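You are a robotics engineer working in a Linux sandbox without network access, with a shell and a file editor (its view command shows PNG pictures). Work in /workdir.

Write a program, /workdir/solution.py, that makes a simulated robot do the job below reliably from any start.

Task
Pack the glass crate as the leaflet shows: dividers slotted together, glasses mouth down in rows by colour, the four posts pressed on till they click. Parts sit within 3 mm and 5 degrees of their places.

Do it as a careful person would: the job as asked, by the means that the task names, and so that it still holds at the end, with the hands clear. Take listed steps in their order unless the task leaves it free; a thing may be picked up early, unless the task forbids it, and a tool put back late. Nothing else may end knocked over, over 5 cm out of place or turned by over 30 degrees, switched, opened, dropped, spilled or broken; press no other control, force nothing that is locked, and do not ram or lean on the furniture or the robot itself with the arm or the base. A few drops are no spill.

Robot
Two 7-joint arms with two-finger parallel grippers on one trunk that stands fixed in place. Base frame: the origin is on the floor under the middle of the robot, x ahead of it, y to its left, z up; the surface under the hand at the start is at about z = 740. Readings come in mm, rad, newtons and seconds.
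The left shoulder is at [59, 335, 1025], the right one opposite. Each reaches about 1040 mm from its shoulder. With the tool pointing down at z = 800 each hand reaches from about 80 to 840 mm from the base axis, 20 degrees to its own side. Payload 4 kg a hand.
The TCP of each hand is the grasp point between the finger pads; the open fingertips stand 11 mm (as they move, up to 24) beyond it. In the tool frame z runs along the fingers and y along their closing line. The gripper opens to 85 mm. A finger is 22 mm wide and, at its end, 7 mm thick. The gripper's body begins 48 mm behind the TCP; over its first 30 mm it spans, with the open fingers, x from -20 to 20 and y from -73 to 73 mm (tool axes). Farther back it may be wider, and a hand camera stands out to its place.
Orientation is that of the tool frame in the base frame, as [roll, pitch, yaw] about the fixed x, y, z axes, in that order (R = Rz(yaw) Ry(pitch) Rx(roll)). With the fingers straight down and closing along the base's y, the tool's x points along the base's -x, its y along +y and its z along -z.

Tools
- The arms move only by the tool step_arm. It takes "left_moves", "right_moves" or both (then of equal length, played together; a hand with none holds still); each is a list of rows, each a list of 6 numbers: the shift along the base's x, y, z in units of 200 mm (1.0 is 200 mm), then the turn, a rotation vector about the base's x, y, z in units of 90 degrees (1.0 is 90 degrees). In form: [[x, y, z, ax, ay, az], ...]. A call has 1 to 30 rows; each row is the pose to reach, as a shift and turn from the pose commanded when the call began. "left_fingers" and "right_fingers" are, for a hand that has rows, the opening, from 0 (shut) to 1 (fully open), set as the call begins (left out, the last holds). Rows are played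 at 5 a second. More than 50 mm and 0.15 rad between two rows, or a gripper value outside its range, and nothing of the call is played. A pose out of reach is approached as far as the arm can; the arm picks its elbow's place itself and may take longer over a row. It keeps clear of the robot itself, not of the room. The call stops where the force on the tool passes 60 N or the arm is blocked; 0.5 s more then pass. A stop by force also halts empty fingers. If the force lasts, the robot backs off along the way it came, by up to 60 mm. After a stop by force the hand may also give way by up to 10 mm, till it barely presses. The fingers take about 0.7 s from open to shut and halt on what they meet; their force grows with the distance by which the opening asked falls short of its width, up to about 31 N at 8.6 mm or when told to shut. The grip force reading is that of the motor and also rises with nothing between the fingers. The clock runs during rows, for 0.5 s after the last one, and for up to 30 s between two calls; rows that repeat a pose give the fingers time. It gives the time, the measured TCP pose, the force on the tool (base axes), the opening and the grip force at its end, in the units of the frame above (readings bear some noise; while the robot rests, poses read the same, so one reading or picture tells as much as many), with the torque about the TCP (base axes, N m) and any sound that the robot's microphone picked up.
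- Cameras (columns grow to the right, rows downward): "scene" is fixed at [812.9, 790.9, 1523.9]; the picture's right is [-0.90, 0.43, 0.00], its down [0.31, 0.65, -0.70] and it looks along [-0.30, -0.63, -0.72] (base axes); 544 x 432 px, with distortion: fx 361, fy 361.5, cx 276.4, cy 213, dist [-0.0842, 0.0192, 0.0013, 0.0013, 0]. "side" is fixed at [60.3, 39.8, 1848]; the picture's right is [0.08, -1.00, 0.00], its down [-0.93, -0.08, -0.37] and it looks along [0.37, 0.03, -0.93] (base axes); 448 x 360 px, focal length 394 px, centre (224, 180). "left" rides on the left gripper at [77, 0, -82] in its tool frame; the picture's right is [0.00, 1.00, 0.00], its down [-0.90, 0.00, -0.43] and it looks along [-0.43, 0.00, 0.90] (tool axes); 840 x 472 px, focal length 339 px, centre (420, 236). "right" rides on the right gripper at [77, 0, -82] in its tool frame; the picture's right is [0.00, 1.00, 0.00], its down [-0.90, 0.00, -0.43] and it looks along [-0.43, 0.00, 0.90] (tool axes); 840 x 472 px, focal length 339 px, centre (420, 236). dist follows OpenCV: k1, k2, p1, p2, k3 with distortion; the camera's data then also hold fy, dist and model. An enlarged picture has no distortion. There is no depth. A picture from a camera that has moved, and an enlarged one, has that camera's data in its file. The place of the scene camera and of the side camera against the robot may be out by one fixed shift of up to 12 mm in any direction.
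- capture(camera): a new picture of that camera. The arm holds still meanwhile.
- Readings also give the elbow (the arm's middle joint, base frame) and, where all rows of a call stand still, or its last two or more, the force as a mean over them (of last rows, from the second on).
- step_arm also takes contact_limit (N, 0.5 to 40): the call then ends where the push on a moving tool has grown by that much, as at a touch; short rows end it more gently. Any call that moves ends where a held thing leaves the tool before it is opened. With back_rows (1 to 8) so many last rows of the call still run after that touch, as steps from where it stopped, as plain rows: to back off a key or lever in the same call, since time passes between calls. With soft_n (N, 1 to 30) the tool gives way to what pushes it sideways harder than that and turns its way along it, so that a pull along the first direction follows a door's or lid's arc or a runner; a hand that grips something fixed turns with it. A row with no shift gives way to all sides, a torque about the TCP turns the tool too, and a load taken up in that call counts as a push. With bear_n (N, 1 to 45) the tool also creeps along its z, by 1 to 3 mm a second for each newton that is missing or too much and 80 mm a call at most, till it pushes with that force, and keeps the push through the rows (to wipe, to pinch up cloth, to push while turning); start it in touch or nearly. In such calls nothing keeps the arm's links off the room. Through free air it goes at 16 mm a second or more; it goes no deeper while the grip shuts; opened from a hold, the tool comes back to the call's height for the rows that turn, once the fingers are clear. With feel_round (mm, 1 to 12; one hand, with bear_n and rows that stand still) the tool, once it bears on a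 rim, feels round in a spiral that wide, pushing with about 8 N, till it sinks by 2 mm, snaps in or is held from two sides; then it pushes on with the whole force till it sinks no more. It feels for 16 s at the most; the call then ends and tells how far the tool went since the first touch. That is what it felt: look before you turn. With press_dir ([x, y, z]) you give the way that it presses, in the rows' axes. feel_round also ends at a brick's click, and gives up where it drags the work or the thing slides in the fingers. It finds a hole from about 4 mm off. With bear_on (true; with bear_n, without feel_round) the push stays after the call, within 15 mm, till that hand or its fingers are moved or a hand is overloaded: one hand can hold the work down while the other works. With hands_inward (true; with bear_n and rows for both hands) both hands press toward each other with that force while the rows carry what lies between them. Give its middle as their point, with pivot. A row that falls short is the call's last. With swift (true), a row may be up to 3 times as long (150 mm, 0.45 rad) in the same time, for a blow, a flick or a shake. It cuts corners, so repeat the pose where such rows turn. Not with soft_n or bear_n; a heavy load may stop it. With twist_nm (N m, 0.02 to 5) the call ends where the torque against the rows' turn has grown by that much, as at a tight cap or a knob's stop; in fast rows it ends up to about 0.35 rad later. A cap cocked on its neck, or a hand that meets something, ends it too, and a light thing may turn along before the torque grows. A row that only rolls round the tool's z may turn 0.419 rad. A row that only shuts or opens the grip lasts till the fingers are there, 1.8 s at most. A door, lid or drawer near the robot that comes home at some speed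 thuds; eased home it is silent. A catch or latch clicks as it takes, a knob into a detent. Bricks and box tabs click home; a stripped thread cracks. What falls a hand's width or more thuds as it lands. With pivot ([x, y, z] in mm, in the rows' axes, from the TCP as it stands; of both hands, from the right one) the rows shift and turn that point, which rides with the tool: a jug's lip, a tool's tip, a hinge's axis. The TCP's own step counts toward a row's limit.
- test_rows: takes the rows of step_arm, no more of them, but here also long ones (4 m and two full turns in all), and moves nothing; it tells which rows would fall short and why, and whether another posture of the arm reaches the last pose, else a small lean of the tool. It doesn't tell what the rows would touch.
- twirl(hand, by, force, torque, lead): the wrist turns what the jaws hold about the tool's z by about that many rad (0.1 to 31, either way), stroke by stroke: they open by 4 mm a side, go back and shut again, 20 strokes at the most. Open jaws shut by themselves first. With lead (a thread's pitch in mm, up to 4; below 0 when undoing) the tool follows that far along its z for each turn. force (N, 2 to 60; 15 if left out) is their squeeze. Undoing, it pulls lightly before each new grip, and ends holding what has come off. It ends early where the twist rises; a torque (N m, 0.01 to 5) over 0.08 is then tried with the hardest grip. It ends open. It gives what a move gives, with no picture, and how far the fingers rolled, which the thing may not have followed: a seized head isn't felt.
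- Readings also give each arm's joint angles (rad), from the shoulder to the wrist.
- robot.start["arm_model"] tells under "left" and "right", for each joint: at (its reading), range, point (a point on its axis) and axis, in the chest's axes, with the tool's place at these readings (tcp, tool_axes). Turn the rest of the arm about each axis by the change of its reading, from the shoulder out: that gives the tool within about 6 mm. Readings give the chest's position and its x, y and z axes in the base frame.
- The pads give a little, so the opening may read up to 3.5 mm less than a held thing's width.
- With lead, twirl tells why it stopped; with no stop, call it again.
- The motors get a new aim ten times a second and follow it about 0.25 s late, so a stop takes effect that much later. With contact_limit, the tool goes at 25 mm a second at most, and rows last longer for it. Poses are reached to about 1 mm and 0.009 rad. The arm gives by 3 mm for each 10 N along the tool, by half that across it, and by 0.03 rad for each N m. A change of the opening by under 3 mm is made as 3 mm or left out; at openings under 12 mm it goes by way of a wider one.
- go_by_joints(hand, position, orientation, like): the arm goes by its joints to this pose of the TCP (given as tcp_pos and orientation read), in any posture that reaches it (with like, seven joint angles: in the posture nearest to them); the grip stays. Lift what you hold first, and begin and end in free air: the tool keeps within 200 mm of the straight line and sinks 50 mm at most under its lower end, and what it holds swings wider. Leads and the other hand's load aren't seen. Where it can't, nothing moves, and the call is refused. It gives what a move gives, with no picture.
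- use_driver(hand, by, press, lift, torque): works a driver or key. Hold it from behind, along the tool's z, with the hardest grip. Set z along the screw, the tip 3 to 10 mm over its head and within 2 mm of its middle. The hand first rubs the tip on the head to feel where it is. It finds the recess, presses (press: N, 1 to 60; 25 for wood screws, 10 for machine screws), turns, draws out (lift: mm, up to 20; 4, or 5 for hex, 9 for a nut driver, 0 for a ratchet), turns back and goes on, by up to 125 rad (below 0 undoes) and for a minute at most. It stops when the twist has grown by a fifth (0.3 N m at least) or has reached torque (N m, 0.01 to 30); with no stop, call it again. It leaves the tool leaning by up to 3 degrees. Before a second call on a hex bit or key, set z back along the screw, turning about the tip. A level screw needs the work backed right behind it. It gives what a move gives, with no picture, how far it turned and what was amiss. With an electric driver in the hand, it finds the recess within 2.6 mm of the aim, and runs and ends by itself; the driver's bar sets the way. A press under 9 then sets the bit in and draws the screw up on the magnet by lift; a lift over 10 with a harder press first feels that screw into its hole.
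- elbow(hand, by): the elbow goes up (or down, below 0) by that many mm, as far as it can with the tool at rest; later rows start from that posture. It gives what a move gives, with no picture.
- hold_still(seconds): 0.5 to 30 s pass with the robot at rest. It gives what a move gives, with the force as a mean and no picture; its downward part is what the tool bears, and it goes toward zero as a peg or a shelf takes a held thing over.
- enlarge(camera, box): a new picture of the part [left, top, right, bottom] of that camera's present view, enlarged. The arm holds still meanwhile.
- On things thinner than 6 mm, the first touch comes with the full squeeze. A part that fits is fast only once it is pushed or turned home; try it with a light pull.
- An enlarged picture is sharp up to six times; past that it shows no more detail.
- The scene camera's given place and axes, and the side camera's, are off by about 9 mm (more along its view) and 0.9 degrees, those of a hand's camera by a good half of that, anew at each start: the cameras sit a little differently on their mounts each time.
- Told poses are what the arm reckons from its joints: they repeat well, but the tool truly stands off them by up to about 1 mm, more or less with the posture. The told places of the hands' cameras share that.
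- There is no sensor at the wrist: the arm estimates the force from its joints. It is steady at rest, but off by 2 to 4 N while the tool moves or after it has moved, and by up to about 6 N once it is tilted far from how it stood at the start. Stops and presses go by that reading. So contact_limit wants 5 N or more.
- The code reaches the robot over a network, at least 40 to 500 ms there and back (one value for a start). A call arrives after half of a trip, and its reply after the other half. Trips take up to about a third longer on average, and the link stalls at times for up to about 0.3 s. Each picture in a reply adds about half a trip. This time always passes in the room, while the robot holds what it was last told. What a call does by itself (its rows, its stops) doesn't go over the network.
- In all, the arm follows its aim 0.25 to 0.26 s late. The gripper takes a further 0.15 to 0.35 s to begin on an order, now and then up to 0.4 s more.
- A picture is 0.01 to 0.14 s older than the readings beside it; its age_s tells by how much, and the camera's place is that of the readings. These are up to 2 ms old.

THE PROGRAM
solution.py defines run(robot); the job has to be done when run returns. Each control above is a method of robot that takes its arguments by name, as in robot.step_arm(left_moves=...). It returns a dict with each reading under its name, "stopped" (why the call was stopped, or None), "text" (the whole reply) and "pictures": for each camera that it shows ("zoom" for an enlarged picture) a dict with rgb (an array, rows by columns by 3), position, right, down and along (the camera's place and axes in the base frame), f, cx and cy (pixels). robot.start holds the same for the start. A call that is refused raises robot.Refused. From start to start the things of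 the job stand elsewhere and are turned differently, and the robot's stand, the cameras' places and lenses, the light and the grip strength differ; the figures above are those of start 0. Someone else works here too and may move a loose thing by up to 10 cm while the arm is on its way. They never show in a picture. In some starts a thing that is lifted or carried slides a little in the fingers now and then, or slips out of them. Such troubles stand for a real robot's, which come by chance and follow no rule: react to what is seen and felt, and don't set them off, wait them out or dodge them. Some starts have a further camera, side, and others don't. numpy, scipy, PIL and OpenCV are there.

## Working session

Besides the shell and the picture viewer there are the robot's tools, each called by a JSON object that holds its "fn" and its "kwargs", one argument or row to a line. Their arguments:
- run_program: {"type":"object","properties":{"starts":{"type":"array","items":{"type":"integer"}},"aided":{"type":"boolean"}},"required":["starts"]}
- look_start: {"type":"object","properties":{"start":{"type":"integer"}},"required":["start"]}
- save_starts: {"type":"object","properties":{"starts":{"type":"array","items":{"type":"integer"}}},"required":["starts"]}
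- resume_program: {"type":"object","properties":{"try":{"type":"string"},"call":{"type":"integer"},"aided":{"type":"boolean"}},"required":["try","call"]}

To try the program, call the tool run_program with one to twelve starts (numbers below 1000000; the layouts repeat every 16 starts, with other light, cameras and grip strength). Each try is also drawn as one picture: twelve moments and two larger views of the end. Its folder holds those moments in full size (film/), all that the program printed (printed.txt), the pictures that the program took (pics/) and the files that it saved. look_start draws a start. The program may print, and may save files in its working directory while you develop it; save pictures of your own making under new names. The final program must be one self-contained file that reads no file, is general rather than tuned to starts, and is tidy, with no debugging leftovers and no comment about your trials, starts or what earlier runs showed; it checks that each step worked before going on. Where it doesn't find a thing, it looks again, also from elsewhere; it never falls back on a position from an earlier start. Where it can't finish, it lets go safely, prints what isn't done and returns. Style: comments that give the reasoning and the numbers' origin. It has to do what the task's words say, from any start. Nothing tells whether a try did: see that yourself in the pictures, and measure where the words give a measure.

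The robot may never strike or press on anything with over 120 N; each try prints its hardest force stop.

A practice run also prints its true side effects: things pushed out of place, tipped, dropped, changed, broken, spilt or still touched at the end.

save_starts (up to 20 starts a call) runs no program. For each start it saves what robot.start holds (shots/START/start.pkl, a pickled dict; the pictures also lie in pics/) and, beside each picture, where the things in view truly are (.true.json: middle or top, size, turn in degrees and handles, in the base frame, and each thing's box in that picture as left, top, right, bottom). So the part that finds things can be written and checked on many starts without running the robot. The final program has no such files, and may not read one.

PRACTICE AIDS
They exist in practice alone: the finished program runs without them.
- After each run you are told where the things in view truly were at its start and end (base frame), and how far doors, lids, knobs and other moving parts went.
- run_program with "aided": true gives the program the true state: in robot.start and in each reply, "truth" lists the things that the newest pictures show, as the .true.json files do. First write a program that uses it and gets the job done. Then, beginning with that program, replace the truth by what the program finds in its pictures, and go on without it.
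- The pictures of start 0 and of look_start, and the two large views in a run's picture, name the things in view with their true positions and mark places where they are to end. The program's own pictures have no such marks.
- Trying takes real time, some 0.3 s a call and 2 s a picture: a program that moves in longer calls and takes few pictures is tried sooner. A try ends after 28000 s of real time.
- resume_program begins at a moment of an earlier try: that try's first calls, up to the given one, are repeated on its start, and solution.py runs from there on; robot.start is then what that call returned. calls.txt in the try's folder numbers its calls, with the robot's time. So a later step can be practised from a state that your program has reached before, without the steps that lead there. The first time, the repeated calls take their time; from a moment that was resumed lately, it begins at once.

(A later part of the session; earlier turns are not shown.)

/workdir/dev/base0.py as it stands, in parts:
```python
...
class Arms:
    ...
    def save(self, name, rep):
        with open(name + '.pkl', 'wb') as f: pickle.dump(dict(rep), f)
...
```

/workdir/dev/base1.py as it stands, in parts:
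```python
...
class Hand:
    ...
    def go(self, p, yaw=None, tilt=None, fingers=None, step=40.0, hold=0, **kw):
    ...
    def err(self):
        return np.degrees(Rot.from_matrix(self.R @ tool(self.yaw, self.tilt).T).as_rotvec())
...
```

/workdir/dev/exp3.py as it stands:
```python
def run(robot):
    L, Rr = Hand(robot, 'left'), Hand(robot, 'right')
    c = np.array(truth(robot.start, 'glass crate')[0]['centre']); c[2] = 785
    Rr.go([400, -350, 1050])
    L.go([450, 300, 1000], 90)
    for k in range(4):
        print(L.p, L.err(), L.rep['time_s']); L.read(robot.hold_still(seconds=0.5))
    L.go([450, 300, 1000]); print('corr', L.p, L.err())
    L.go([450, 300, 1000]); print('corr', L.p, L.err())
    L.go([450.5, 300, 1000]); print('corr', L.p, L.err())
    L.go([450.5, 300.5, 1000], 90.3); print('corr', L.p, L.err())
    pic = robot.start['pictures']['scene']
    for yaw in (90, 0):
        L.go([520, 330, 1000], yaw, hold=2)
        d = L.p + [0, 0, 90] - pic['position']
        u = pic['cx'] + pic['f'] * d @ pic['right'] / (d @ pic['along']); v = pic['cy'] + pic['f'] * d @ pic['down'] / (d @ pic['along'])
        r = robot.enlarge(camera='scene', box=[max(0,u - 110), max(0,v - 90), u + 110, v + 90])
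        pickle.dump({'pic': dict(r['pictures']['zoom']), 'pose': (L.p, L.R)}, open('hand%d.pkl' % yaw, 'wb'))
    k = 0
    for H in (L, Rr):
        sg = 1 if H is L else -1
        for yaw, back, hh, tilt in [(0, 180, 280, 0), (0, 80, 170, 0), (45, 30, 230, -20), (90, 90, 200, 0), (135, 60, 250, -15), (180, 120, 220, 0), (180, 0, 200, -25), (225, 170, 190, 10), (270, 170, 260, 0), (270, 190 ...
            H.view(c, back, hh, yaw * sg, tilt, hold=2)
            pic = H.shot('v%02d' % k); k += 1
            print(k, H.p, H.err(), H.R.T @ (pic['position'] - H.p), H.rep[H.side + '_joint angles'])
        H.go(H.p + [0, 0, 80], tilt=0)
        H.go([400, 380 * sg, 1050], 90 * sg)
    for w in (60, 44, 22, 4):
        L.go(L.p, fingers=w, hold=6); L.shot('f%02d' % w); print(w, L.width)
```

View /workdir/tmp/a.png

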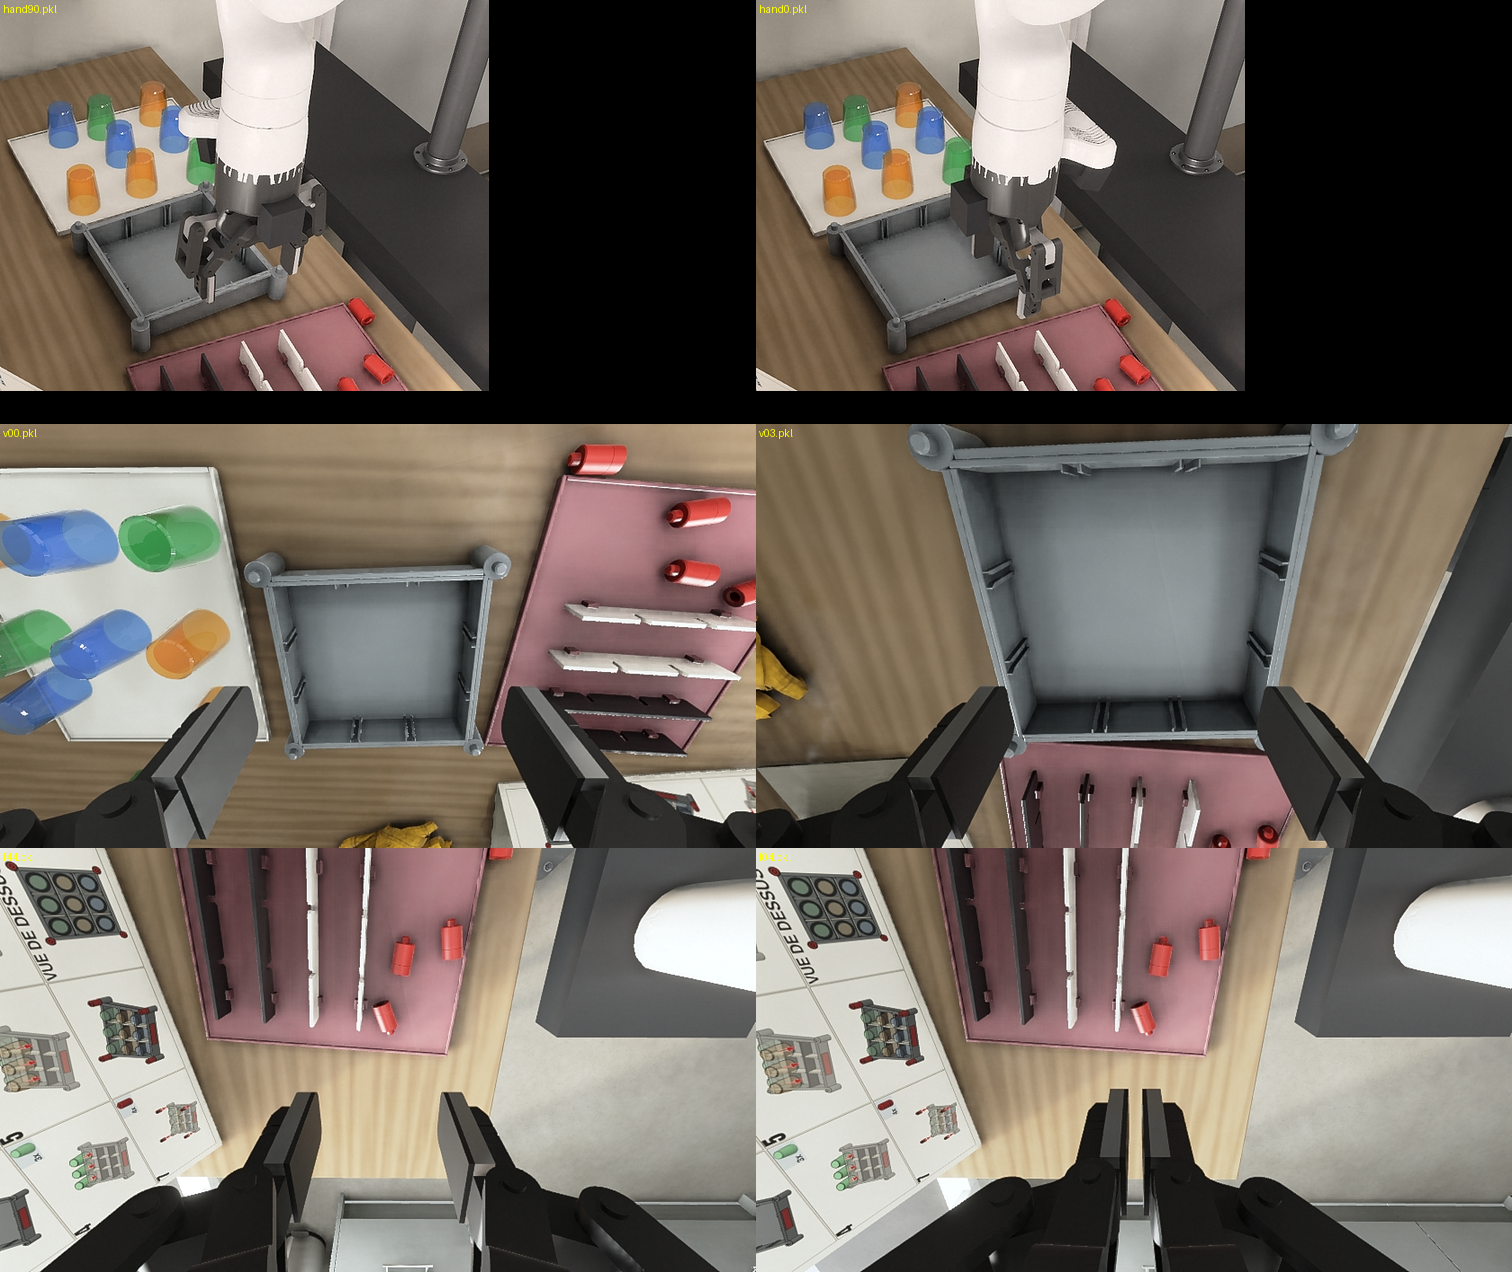

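```bash
cd /workdir; cat > dev/exp4.py <<'E'
def run(robot):
    L, Rr = Hand(robot, 'left'), Hand(robot, 'right')
    # right camera looks horizontally along +y at the left hand
    Rr.go([500, -250, 1100])
    Rr.go([520, -120, 1130], 90 - 360 * 0, 0) if False else None
    L.go([480, 330, 1080], 0, fingers=22)
    Rr.go([500, -200, 1150], -270, 0)
    Rr.go([500, -60, 1190], -270, 64.5, hold=3)
    print(Rr.p, Rr.err())
    for yaw, w in ((0, 22), (90, 85), (90, 30), (180, 22)):
        L.go([500, 200, 1010], yaw, fingers=w, hold=4)
        r = robot.enlarge(camera='right', box=[170, 60, 670, 400])
        pickle.dump({'pic': dict(r['pictures']['zoom']), 'pose': (L.p, L.R)}, open('hand%d_%d.pkl' % (yaw, w), 'wb'))
E
cat dev/base1.py dev/exp4.py > solution.py
cat > dev/vis0.py <<'E'
import numpy as np, cv2, pickle
from scipy.spatial.transform import Rotation as Rot
from scipy.optimize import least_squares
np.set_printoptions(precision=2, suppress=True, linewidth=200)
T0=np.array([77.,0,-81.]); a=np.arcsin(0.431)
M0=np.array([[0,1,0],[-np.cos(a),0,-np.sin(a)],[-np.sin(a),0,np.cos(a)]])
class V:
    def __init__(s,f):
        d=pickle.load(open(f,'rb')); s.d=d; c=d['pic']; s.rgb=c['rgb']; s.f,s.cx,s.cy=c['f'],c['cx'],c['cy']; s.p,s.R=d['pose']
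        s.lab=cv2.GaussianBlur(cv2.cvtColor(s.rgb.astype(np.float32)/255,cv2.COLOR_RGB2Lab),(0,0),0.6)
        s.set(np.zeros(6))
    def set(s,m,d=np.zeros(6)):
        s.C=s.p+s.R@(T0+m[:3])+d[:3]; s.M=Rot.from_rotvec(np.radians(m[3:])).as_matrix()@M0@s.R.T@Rot.from_rotvec(np.radians(d[3:])).as_matrix().T
    def proj(s,P):
        q=(P-s.C)@s.M.T
        return np.stack([s.cx+s.f*q[...,0]/q[...,2],s.cy+s.f*q[...,1]/q[...,2]],-1)
    def plane(s,uv,z):
        uv=np.array(uv,float); r=np.concatenate([(uv-[s.cx,s.cy])/s.f,np.ones(uv.shape[:-1]+(1,))],-1)@s.M
        return s.C+r*((z-s.C[2])/r[...,2:])
def sample(img,uv):
    return cv2.remap(img,uv[...,0].astype(np.float32)-0.5,uv[...,1].astype(np.float32)-0.5,cv2.INTER_LINEAR,borderMode=cv2.BORDER_REPLICATE)
def find(v,P,T,r):
    u=v.proj(P); t=v.proj(P+T*0.5)-u; t/=np.linalg.norm(t,axis=1,keepdims=True); n=np.stack([-t[:,1],t[:,0]],1)
    k=np.arange(-r-1,r+1.01,0.5)
    prof=sum(sample(v.lab,u[:,None]+n[:,None]*k[None,:,None]+t[:,None]*j) for j in(-1.5,0,1.5))/3
    g=np.linalg.norm(prof[:,2:]-prof[:,:-2],axis=2); kk=k[1:-1]
    pk=np.zeros_like(g,bool); pk[:,1:-1]=(g[:,1:-1]>=g[:,2:])&(g[:,1:-1]>g[:,:-2])
    sc=g*pk*np.exp(-0.5*(kk/(0.6*r))**2); i=np.clip(sc.argmax(1),1,len(kk)-2); j=np.arange(len(u))
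    a,b,c=g[j,i-1],g[j,i],g[j,i+1]; off=kk[i]+0.5*np.clip(0.5*(a-c)/(a-2*b+c-1e-9),-.5,.5)
    ok=(sc[j,i]>1.5)&(u[:,0]>5)&(u[:,0]<835)&(u[:,1]>5)&(u[:,1]<467)&~((u[:,1]>280)&(np.abs(u[:,0]-420)>110))
    return u+n*off[:,None],n,ok
def rz(a): return Rot.from_euler('z',a,degrees=True).as_matrix()
E
cat > dev/geo1.py <<'E'
import sys; sys.path.insert(0,'/workdir/dev')
from vis0 import *
vs=[V(f'/workdir/runs/004_start0/v{k:02d}.pkl') for k in range(20)]
def model(sh):
    a,b,zt,c,rb,zb=sh; P=[];T=[]
    s=np.linspace(-88,88,30); t=np.radians(np.linspace(-60,150,16))
    for q in range(4):
        R=rz(90*q)
        for w in(a,b):
            P.append(np.stack([s,0*s+w,0*s+zt],1)@R.T);T.append(np.tile([1.,0,0],(len(s),1))@R.T)
        P.append(np.stack([c+rb*np.cos(t),c+rb*np.sin(t),0*t+zb],1)@R.T);T.append(np.stack([-np.sin(t),np.cos(t),0*t],1)@R.T)
    return np.concatenate(P),np.concatenate(T)
def world(x):
    P,T=model(x[3:9]); R=rz(x[2]); return P@R.T+[x[0],x[1],740],T@R.T
x=np.r_[470,57,2,95,102,45,106,12,47,np.zeros(12)]
for it,r in enumerate([10,8,6,4,3,2,2,2]):
    P,T=world(x); obs=[]
    for k,v in enumerate(vs):
        v.set(x[9+6*(k//10):15+6*(k//10)]); obs.append(find(v,P,T,r))
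    x0=x.copy()
    def res(x,split=False):
        P,T=world(x);o=[]
        for k,(v,(q,n,ok)) in enumerate(zip(vs,obs)):
            v.set(x[9+6*(k//10):15+6*(k//10)]); o.append(((v.proj(P)-q)*n).sum(1)[ok])
        if split: return o
        return np.concatenate(o+[(x-x0)[3:9]*(100 if it<3 else 0.01),[(x[6]-106)*100]])
    x=least_squares(res,x,loss='soft_l1',f_scale=0.5).x
    print(x,[round(float(np.median(np.abs(o))),2) for o in res(x,True)])
np.save('/workdir/tmp/geo1.npy',x)
for k,(v,(q,n,ok)) in enumerate(zip(vs,obs)):
    v.set(x[9+6*(k//10):15+6*(k//10)])
    def r2(y):
        xx=x.copy(); xx[:3]=y[:3]; P,T=world(xx); P[:,2]+=y[3]; return ((v.proj(P)-q)*n).sum(1)[ok]
    s=least_squares(r2,np.r_[x[:3],0],loss='soft_l1',f_scale=0.5); print(k,s.x-np.r_[x[:3],0],np.median(np.abs(s.fun)).round(2))
E
python3 dev/geo1.py
```

```text
[470.39  56.98   2.01  96.46 102.21  45.01 106.    11.69  46.59  -1.39  -1.49   0.25  -0.11  -0.24  -0.02  -1.8    2.48   3.18  -0.57   0.54   0.32] [1.58, 2.59, 4.0, 1.28, 2.23, 2.6, 2.24, 1.61, 2.79, 2.91, 3.22, 3.76, 3.1, 1.63, 2.25, 4.02, 1.6, 4.08, 3.36, 2.12]
[470.49  57.04   2.49  97.81 102.2   45.37 106.    11.69  46.59  -2.08  -1.45  -0.37  -0.15  -0.2    0.46  -4.23   2.03   3.44  -1.32   0.45   0.92] [2.16, 2.99, 3.3, 1.76, 2.78, 1.84, 1.76, 1.97, 2.45, 1.58, 2.37, 2.18, 1.52, 1.7, 0.92, 3.6, 1.28, 2.59, 1.42, 0.81]
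[470.52  57.19   2.42  98.57 101.88  45.38 106.    11.69  46.59  -1.69  -0.78  -0.1    0.05  -0.03   0.44  -5.02   1.88   4.34  -1.59   0.42   1.  ] [1.93, 2.85, 2.48, 1.58, 2.25, 1.16, 1.46, 2.32, 2.05, 1.67, 2.14, 1.04, 1.42, 1.64, 1.31, 2.45, 1.27, 2.06, 1.32, 1.42]
[470.47  57.28   2.36  99.   101.42  45.64 106.    11.59  46.83  -1.17  -0.4    0.03   0.3    0.1    0.38  -4.44   0.64   5.02  -1.48   0.19   0.9 ] [1.51, 1.88, 1.65, 1.72, 1.5, 1.14, 1.11, 1.58, 1.45, 1.03, 1.19, 1.09, 1.49, 1.31, 1.38, 1.45, 1.51, 1.23, 1.08, 1.38]
[470.45  57.34   2.31  99.22 100.91  45.73 106.    11.53  46.9   -0.98  -0.03   0.49   0.51   0.2    0.37  -3.71  -0.71   5.96  -1.29  -0.09   0.72] [1.01, 0.7, 1.44, 1.37, 1.04, 0.88, 1.26, 0.81, 0.76, 0.72, 0.88, 1.14, 1.33, 1.42, 1.2, 1.01, 1.48, 1.01, 0.88, 1.04]
[470.49  57.34   2.4   99.31 100.62  45.91 106.    11.48  47.16  -0.99  -0.1    0.44   0.57   0.21   0.5   -3.32  -1.15   6.42  -1.17  -0.18   0.73] [0.81, 0.61, 1.31, 0.84, 0.8, 0.62, 0.51, 0.62, 0.55, 0.66, 0.77, 0.67, 1.12, 0.84, 0.7, 0.74, 1.05, 0.68, 0.63, 0.78]
[470.5   57.22   2.49  99.29 100.12  46.53 106.    11.4   47.63  -1.46  -0.65   0.12   0.55   0.14   0.55  -3.03  -1.95   6.68  -1.04  -0.38   0.75] [0.65, 1.21, 1.12, 1.02, 0.55, 0.51, 0.98, 0.59, 0.53, 0.71, 0.68, 0.66, 1.2, 0.78, 0.82, 0.77, 0.96, 0.69, 0.48, 0.82]
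[470.46  57.14   2.48  99.43  99.9   47.24 106.    11.42  48.32  -1.45  -0.98  -0.51   0.58   0.11   0.55  -3.07  -2.66   6.34  -0.99  -0.56   0.73] [0.55, 1.46, 0.83, 0.92, 0.4, 0.45, 0.89, 0.52, 0.57, 0.6, 0.54, 0.68, 1.04, 0.46, 0.81, 0.68, 1.17, 0.64, 0.38, 0.86]
0 [ 0.88  0.42  0.07 -1.48] 0.31
1 [ 0.37 -0.07  0.02  0.65] 0.9
2 [ 0.15 -0.33  0.03 -0.16] 0.75
3 [-0.38  0.04 -0.03 -0.57] 0.67
4 [-0.16 -0.24 -0.11  0.02] 0.34
5 [ 0.42  0.11 -0.02  0.11] 0.45
6 [ 0.21  0.34 -0.06  1.07] 0.7
7 [ 0.18  0.31 -0.01  0.51] 0.39
8 [-0.12 -0.83 -0.04 -0.99] 0.41
9 [-0.55  0.24 -0.11 -0.04] 0.59
10 [ 0.01  0.06 -0.1  -0.84] 0.33
11 [0.6  0.1  0.08 0.14] 0.44
12 [ 0.28 -0.43  0.04 -1.36] 0.69
13 [-0.27 -0.03  0.09 -0.35] 0.64
14 [ 0.73  0.49 -0.02  0.26] 0.41
15 [-0.15 -0.   -0.05 -0.29] 0.72
16 [-0.85  0.04  0.02 -0.44] 0.6
17 [ 0.23 -0.53  0.05  1.03] 0.32
18 [ 0.24  0.04 -0.08 -0.09] 0.27
19 [-0.42 -0.31  0.08  0.46] 0.72
```

{"fn": "run_program", "kwargs": {
  "starts": [0]
}}

```text
start 0: the program ran to its end; ended at 31 s after 13 calls; force stops 0; side effects: none; picture: runs/005_start0/film.png
truly, at the start (base frame, mm): glass crate middle [470.0, 57.0, 768.0], turned 2.0 degrees; white divider middle [473.0, 340.0, 766.0], turned -94.0 degrees; black divider middle [583.0, 332.0, 766.0], turned -94.0 degrees; white divider middle [418.0, 344.0, 766.0], turned -94.0 degrees; black divider middle [528.0, 336.0, 766.0], turned -94.0 degrees; green glass middle [337.0, -124.0, 781.0], turned -113.0 degrees; green glass middle [440.0, -313.0, 781.0], turned -90.0 degrees; green glass middle [690.0, -284.0, 773.0], turned -149.0 degrees; orange glass middle [340.0, -313.0, 781.0], turned -90.0 degrees; orange glass middle [440.0, -137.0, 781.0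], turned -90.0 degrees; orange glass middle [540.0, -137.0, 781.0], turned -90.0 degrees; blue glass middle [340.0, -225.0, 781.0], turned -90.0 degrees; blue glass middle [440.0, -225.0, 781.0], turned -90.0 degrees; blue glass middle [509.0, -321.0, 781.0], turned -94.0 degrees; stacking post middle [392.0, 432.0, 759.0], turned 108.0 degrees; stacking post middle [374.0, 356.0, 759.0], turned -83.0 degrees
truly, at the end (base frame, mm): glass crate middle [470.0, 57.0, 768.0], turned 2.0 degrees; white divider middle [473.0, 340.0, 766.0], turned -94.0 degrees; black divider middle [583.0, 332.0, 766.0], turned -94.0 degrees; white divider middle [418.0, 344.0, 766.0], turned -94.0 degrees; black divider middle [528.0, 336.0, 766.0], turned -94.0 degrees; green glass middle [337.0, -124.0, 781.0], turned -113.0 degrees; green glass middle [440.0, -313.0, 781.0], turned -90.0 degrees; green glass middle [690.0, -284.0, 773.0], turned -149.0 degrees; orange glass middle [340.0, -313.0, 781.0], turned -90.0 degrees; orange glass middle [440.0, -137.0, 781.0], turned -90.0 degrees; orange glass middle [540.0, -137.0, 781.0], turned -90.0 degrees; blue glass middle [340.0, -225.0, 781.0], turned -90.0 degrees; blue glass middle [440.0, -225.0, 781.0], turned -90.0 degrees; blue glass middle [509.0, -321.0, 781.0], turned -94.0 degrees; stacking post middle [392.0, 432.0, 759.0], turned 108.0 degrees; stacking post middle [374.0, 356.0, 759.0], turned -83.0 degrees
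[ 500.   -60.1 1189.6] [-0.1  -0.01  0.25]
```

```bash
cd /workdir; sed -i 's/x=np.r_\[470,57,2,95,102,45,106,12,47/x=np.r_[470.4,57.2,2.4,95.5,104,46,106,11.7,47.5/; s/enumerate(\[10,8,6,4,3,2,2,2\])/enumerate([10,8,6,4,3,3,3,2,2,2,2])/; s/100 if it<3/100 if it<5/' dev/geo1.py; python3 dev/geo1.py | tail -23
cat > dev/handshape.py <<'E'
import sys; sys.path.insert(0,'/workdir/dev')
from vis0 import *
out=[]
for n,ax in (('hand0_22',0),('hand90_85',1),('hand90_30',1),('hand180_22',0)):
    d=pickle.load(open(f'/workdir/runs/005_start0/{n}.pkl','rb')); c=d['pic']; p,R=d['pose']
    M=np.array([c['right'],c['down'],c['along']])
    a,z=np.meshgrid(np.arange(-120,120,0.6),np.arange(-200,40,0.6)); P=np.zeros(a.shape+(3,)); P[...,ax]=a; P[...,2]=z
    q=(P@R.T+p-c['position'])@M.T; uv=np.stack([c['cx']+c['f']*q[...,0]/q[...,2],c['cy']+c['f']*q[...,1]/q[...,2]],-1)
    im=sample(c['rgb'],uv); im=(255*(im/255.)**0.55).astype(np.uint8)
    for k in range(-120,120,20):
        x=int((k+120)/0.6); cv2.line(im,(x,0),(x,400),(255,255,0) if k else (255,0,0),1); cv2.putText(im,str(k),(x+1,395),0,0.3,(255,0,0))
    for k in range(-200,40,20):
        y=int((k+200)/0.6); cv2.line(im,(0,y),(400,y),(255,255,0) if k else (255,0,0),1); cv2.putText(im,str(k),(1,y-1),0,0.3,(255,0,0))
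    out.append(im)
cv2.imwrite('/workdir/tmp/a.png',np.hstack(out)[...,::-1])
E
python3 dev/handshape.py
```

```text
[471.01  58.4    1.42  99.35 104.27  47.75 106.    12.52  48.35   1.93   5.43  -1.97   0.6    1.    -0.34  -6.45   0.61  -1.02  -2.04  -0.29  -0.1 ] [0.57, 0.36, 0.6, 0.69, 0.73, 1.14, 1.09, 0.84, 0.35, 0.73, 1.06, 0.6, 0.36, 0.69, 0.65, 1.04, 1.11, 0.39, 0.42, 0.47]
[471.08  58.4    1.38  99.53 104.35  47.73 106.    12.7   48.43   2.01   5.48  -2.37   0.58   1.    -0.33  -6.2    0.59  -1.22  -2.01  -0.29  -0.12] [0.54, 0.39, 0.54, 0.62, 0.78, 1.09, 0.98, 0.91, 0.35, 0.74, 1.03, 0.51, 0.35, 0.71, 0.66, 0.95, 0.94, 0.34, 0.41, 0.44]
[471.1   58.4    1.38  99.6  104.38  47.75 106.    12.82  48.36   2.03   5.57  -2.57   0.56   1.02  -0.3   -6.19   0.51  -1.4   -2.02  -0.31  -0.13] [0.54, 0.4, 0.58, 0.55, 0.83, 1.09, 0.95, 0.94, 0.37, 0.7, 1.05, 0.5, 0.42, 0.72, 0.65, 0.92, 0.94, 0.34, 0.49, 0.42]
0 [ 1.64  0.15 -0.1  -1.35] 0.3
1 [ 0.08 -0.29 -0.12 -0.37] 0.36
2 [ 0.37  0.14  0.12 -0.27] 0.55
3 [ 0.5  -0.03 -0.12  0.26] 0.52
4 [-0.27 -0.28 -0.02  1.15] 0.54
5 [-0.07  0.86 -0.06 -0.28] 0.51
6 [ 0.41 -0.93  0.04  0.52] 0.34
7 [-0.65  0.06 -0.    0.47] 0.61
8 [ 0.04  0.56 -0.08  0.02] 0.36
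9 [ 0.77 -0.26 -0.03 -0.27] 0.69
10 [-0.98  0.18 -0.15  0.94] 0.85
11 [-0.03  0.59  0.14 -0.12] 0.43
12 [-0.04 -0.02 -0.17 -0.21] 0.33
13 [-0.69  0.23 -0.07  0.07] 0.32
14 [-0.61 -0.12 -0.05  0.14] 0.38
15 [ 0.18 -0.7   0.03 -0.55] 0.57
16 [ 0.22 -0.63  0.02  0.54] 0.63
17 [-0.21  0.1   0.17  0.17] 0.28
18 [ 0.7  -0.37  0.1   0.17] 0.52
19 [-0.22 -0.22  0.17  0.26] 0.4
```

View /workdir/tmp/a.png

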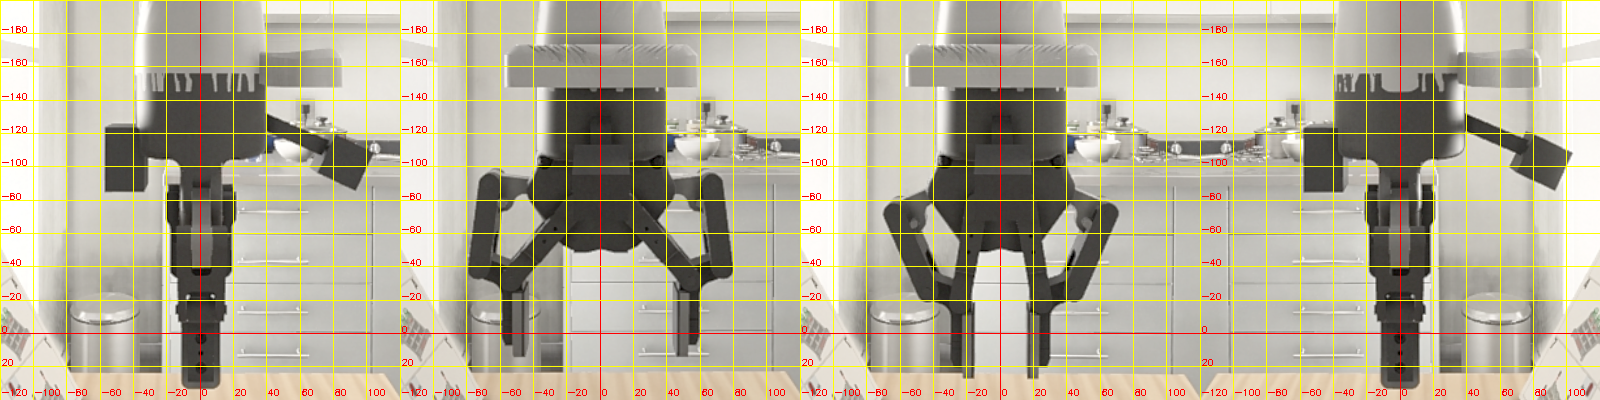

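```bash
cd /workdir; cat > dev/geo2.py <<'E'
import sys; sys.path.insert(0,'/workdir/dev')
from vis0 import *
import itertools
vs=[V(f'/workdir/runs/004_start0/v{k:02d}.pkl') for k in range(20)]
def findp(v,P,T,S,r):
    u=v.proj(P); t=v.proj(P+T*0.5)-u; t/=np.linalg.norm(t,axis=1,keepdims=True); n=np.stack([t[:,1],-t[:,0]],1)
    k=np.arange(-r-1,r+1.01,0.5)
    prof=sum(sample(v.lab,u[:,None]+n[:,None]*k[None,:,None]+t[:,None]*j) for j in(-1.5,0,1.5))/3
    d=prof[:,2:]-prof[:,:-2]; g=np.where(S[:,None]>0,d[...,0],np.linalg.norm(d*[1,1.5,1.5],axis=2)); kk=k[1:-1]
    pk=np.zeros_like(g,bool); pk[:,1:-1]=(g[:,1:-1]>=g[:,2:])&(g[:,1:-1]>g[:,:-2])
    sc=g*pk*np.exp(-0.5*(kk/(0.6*r))**2); i=np.clip(sc.argmax(1),1,len(kk)-2); j=np.arange(len(u))
    a,b,c=g[j,i-1],g[j,i],g[j,i+1]; off=kk[i]+0.5*np.clip(0.5*(a-c)/(a-2*b+c-1e-9),-.5,.5)
    ok=(sc[j,i]>1.5)&vis(u)
    return u+n*off[:,None],n,ok
def vis(u): return (u[...,0]>5)&(u[...,0]<835)&(u[...,1]>5)&(u[...,1]<467)&~((u[...,1]>280)&(np.abs(u[...,0]-420)>110))
def model(sh):
    a,b,zt,c,rb,zb=sh; P=[];T=[];S=[]
    s=np.linspace(-88,88,30); t=np.radians(np.linspace(-60,150,24))
    for q in range(4):
        R=rz(90*q)
        for w in(a,b):
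            P.append(np.stack([s,0*s+w,0*s+zt],1)@R.T);T.append(np.tile([1.,0,0],(len(s),1))@R.T);S.append(0*s+(w==a))
        P.append(np.stack([c+rb*np.cos(t),c+rb*np.sin(t),0*t+zb],1)@R.T);T.append(np.stack([-np.sin(t),np.cos(t),0*t],1)@R.T);S.append(0*t)
    return np.concatenate(P),np.concatenate(T),np.concatenate(S)
sh=np.array([95.5,104,46,106,11.7,47.5])
def world(y,sh):
    P,T,S=model(sh); R=rz(y[2]); return P@R.T+[y[0],y[1],740+y[3]],T@R.T,S
def coarse(v,y):
    P,T,S=world(y,sh); u=v.proj(P); t=v.proj(P+T*0.5)-u; t/=np.linalg.norm(t,axis=1,keepdims=True); n=np.stack([t[:,1],-t[:,0]],1)
    lab=cv2.GaussianBlur(v.lab,(0,0),1.0); gx=cv2.Sobel(lab,-1,1,0)/8; gy=cv2.Sobel(lab,-1,0,1)/8
    best=(-1,None)
    D=np.array(list(itertools.product(np.arange(-10,10.1,1.25),np.arange(-10,10.1,1.25),np.arange(-8,8.1,2))))
    for dy in np.arange(-1.5,1.6,0.75):
        P,T,S=world(y+[0,0,dy,0],sh); u=v.proj(P[None]+D[:,None]); g=sample(gx,u)*n[:,:1]+sample(gy,u)*n[:,1:]
        e=np.where(S>0,np.maximum(g[...,0],0),np.linalg.norm(g*[1,1.5,1.5],axis=2)); e=(e/(e+2)*vis(u)).mean(1); i=e.argmax()
        if e[i]>best[0]: best=(e[i],y+[D[i,0],D[i,1],dy,D[i,2]])
    return best
ys=[]
for k,v in enumerate(vs):
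    sc,y=coarse(v,np.array([470,57,2.,0])); ys.append(y)
# first pass: observations from each view's own pose
obs=[findp(v,*world(y,sh),3) for v,y in zip(vs,ys)]
x=np.r_[470,57,2,sh,np.zeros(12)]
for it in range(5):
    x0=x.copy()
    def res(x,split=False):
        P,T,S=world(np.r_[x[:3],0],x[3:9]);o=[]
        for k,(v,(q,n,ok)) in enumerate(zip(vs,obs)):
            v.set(x[9+6*(k//10):15+6*(k//10)]); o.append(((v.proj(P)-q)*n).sum(1)[ok])
        if split: return o
        return np.concatenate(o+[(x-x0)[3:9]*(100 if it<1 else 0.01)])
    x=least_squares(res,x,loss='soft_l1',f_scale=0.5).x
    print(x,[round(float(np.median(np.abs(o))),2) for o in res(x,True)])
    ys=[]
    for k,(v,(q,n,ok)) in enumerate(zip(vs,obs)):
        def r2(y): return ((v.proj(world(y,x[3:9])[0])-q)*n).sum(1)[ok]
        s=least_squares(r2,np.r_[x[:3],0],loss='soft_l1',f_scale=0.5); ys.append(s.x)
        if it==4: print(k,s.x-np.r_[x[:3],0],np.median(np.abs(s.fun)).round(2))
    obs=[findp(v,*world(y,x[3:9]),2.5) for v,y in zip(vs,ys)]
np.save('/workdir/tmp/geo1.npy',x)
E
time python3 dev/geo2.py
```

```text
[470.05  57.34   2.14  95.48 104.    46.38 106.    11.7   47.5   -9.68  -0.21   7.99   0.05   0.29   0.28   0.49  -3.41  12.67   0.54  -0.57   0.41] [0.25, 0.61, 0.55, 0.24, 0.35, 0.38, 0.7, 0.41, 0.27, 1.03, 2.36, 5.57, 0.72, 1.54, 0.65, 1.74, 3.16, 1.16, 2.54, 1.79]
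[470.02  57.31   2.09  95.09 103.64  46.2  105.71  11.91  46.65 -10.06  -0.15   8.97   0.06   0.3    0.23   0.47  -2.89  13.97   0.66  -0.47   0.38] [0.26, 0.55, 0.51, 0.23, 0.34, 0.32, 0.63, 0.34, 0.3, 0.88, 2.41, 5.6, 0.7, 1.25, 0.66, 1.63, 2.56, 0.86, 2.44, 2.47]
[470.02  57.31   2.13  95.09 103.64  46.22 105.79  11.94  46.42 -10.04  -0.13   8.95   0.06   0.31   0.28   0.47  -2.89  13.77   0.66  -0.45   0.45] [0.26, 0.57, 0.52, 0.26, 0.33, 0.31, 0.64, 0.33, 0.26, 0.86, 2.48, 5.83, 0.66, 1.33, 0.64, 1.56, 2.85, 0.82, 2.51, 2.54]
[470.01  57.32   2.13  95.08 103.62  46.29 105.81  11.97  46.39 -10.04  -0.13   8.91   0.06   0.31   0.27   0.31  -2.72  13.56   0.62  -0.41   0.48] [0.26, 0.57, 0.49, 0.26, 0.33, 0.32, 0.61, 0.32, 0.24, 0.78, 2.56, 5.95, 0.64, 1.29, 0.68, 1.39, 3.1, 0.81, 2.47, 3.16]
[470.01  57.32   2.13  95.09 103.63  46.29 105.8   11.98  46.41 -10.04  -0.13   8.89   0.06   0.31   0.27   0.31  -2.66  13.56   0.62  -0.4    0.47] [0.25, 0.57, 0.49, 0.25, 0.33, 0.33, 0.62, 0.33, 0.24, 0.81, 2.54, 5.95, 0.61, 1.28, 0.66, 1.33, 3.04, 0.78, 2.45, 2.97]
0 [-0.44  0.07 -0.03  0.1 ] 0.17
1 [-0.18 -0.35  0.01 -0.01] 0.14
2 [-4.01  4.67 -0.08 -9.  ] 0.32
3 [ 0.1  -0.19 -0.11  0.01] 0.22
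4 [-0.14 -0.07 -0.1   0.48] 0.19
5 [-0.17 -0.05 -0.1   0.21] 0.22
6 [ 4.09  4.73 -0.03 -7.86] 0.27
7 [ 0.22 -0.06  0.    0.3 ] 0.41
8 [-0.2   0.22  0.02  0.23] 0.13
9 [  4.29 -12.24  -0.12  -6.11] 0.29
10 [ 4.34 -3.83 -0.05 -4.66] 0.54
11 [11.01  4.29  0.18 -4.59] 0.47
12 [-1.79  1.68  0.02 -4.69] 0.45
13 [ 3.22  0.54  0.25 -4.04] 0.72
14 [ 0.85  1.11  0.02 -5.14] 0.32
15 [-0.05 -2.29  0.04 -1.55] 0.48
16 [ 2.08  4.96 -0.05 -4.77] 0.37
17 [ 0.8  -0.58 -0.03  0.22] 0.64
18 [-4.13  3.04  0.27 -4.28] 0.54
19 [ 5.08  1.53  0.09 -2.67] 0.58
real	0m14.550s
user	0m15.691s
sys	0m0.895s
```

```bash
cd /workdir; cat > dev/fing.py <<'E'
import sys; sys.path.insert(0,'/workdir/dev')
from vis0 import *
m=np.array([-10.04,-0.13,8.89,0.06,0.31,0.27])
out=[]
for f,box in (('v01',(130,270,310,472)),('v01',(530,270,710,472)),('f22',(270,250,450,452))):
    v=V(f'/workdir/runs/004_start0/{f}.pkl'); v.set(m); w=v.d['width']; k=3
    im=cv2.resize(v.rgb[box[1]:box[3],box[0]:box[2]],None,fx=k,fy=k,interpolation=cv2.INTER_CUBIC); im=(255*(im/255.)**0.6).astype(np.uint8)
    tip=24.6-57.15*(1-np.sqrt(1-((w/2-5)/57.15)**2))
    for s in(-1,1):
        for x in(-11,11):
            for y in(w/2,w/2+7):
                for z in(tip,tip-37.5):
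                    u=(v.proj(v.p+v.R@np.array([x,s*y,z]))-box[:2])*k; cv2.circle(im,(int(u[0]),int(u[1])),2,(255,0,0),-1)
    out.append(im); print(w,tip)
cv2.imwrite('/workdir/tmp/a.png',np.hstack(out)[...,::-1])
E
python3 dev/fing.py
```

```text
85.2 10.489081077550903
85.2 10.489081077550903
22.4 24.262696644324144
```

View /workdir/tmp/a.png

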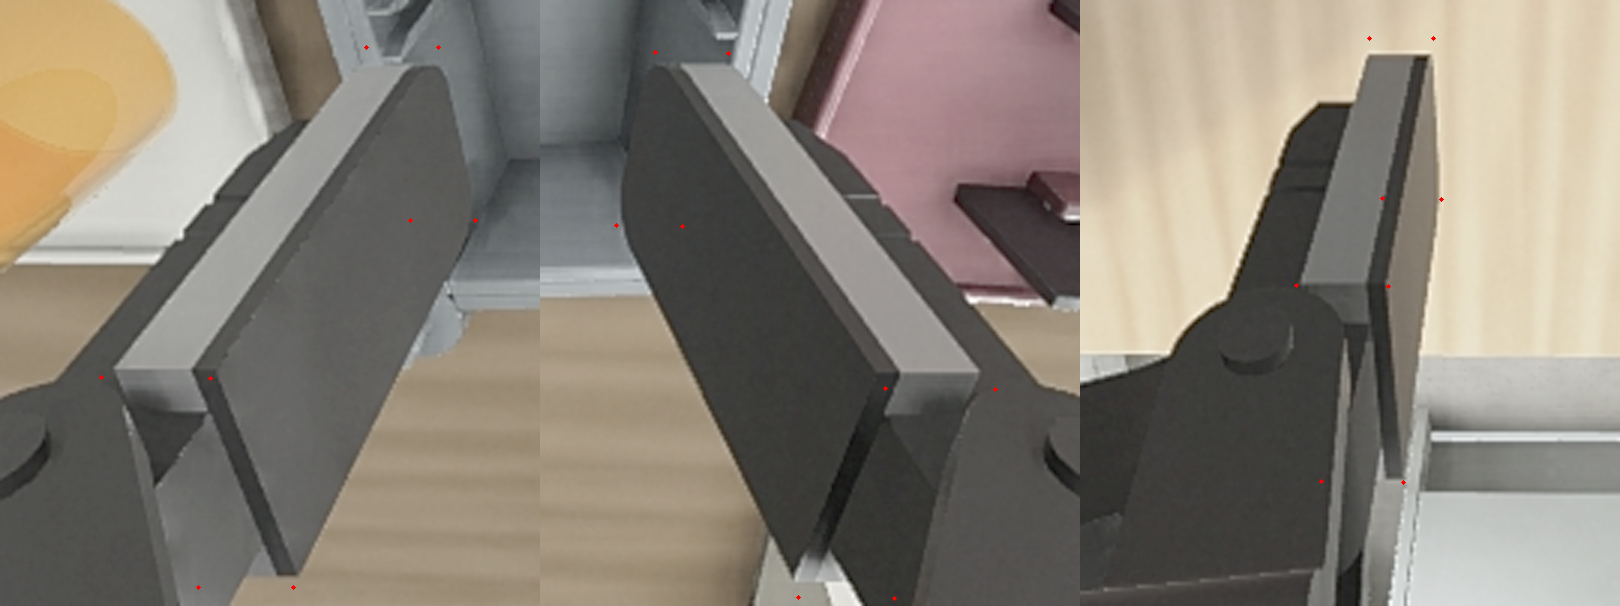

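```bash
cd /workdir; cat > dev/room.py <<'E'
import sys; sys.path.insert(0,'/workdir/dev')
from vis0 import *
out=[]
for s in range(16):
    d=pickle.load(open(f'/workdir/shots/{s}/start.pkl','rb')); c=d['pictures']['side']
    M=np.array([c['right'],c['down'],c['along']])
    y,x=np.meshgrid(np.arange(900,-900,-5.),np.arange(1250,0,-5.)); P=np.stack([x,y,0*x+740],-1)
    q=(P-c['position'])@M.T; uv=np.stack([c['cx']+c['f']*q[...,0]/q[...,2],c['cy']+c['f']*q[...,1]/q[...,2]],-1)
    im=sample(c['rgb'],uv).copy()
    for k in (-600,-500,600): cv2.line(im,(int((900-k)/5),0),(int((900-k)/5),250),(255,0,0),1)
    for k in (200,1000): cv2.line(im,(0,int((1250-k)/5)),(360,int((1250-k)/5)),(255,0,0),1)
    cv2.putText(im,str(s),(3,15),0,0.5,(255,0,0)); out.append(im)
cv2.imwrite('/workdir/tmp/a.png',np.vstack([np.hstack(out[i:i+4]) for i in range(0,16,4)])[...,::-1])
E
python3 dev/room.py
```

```text
(no output)
```

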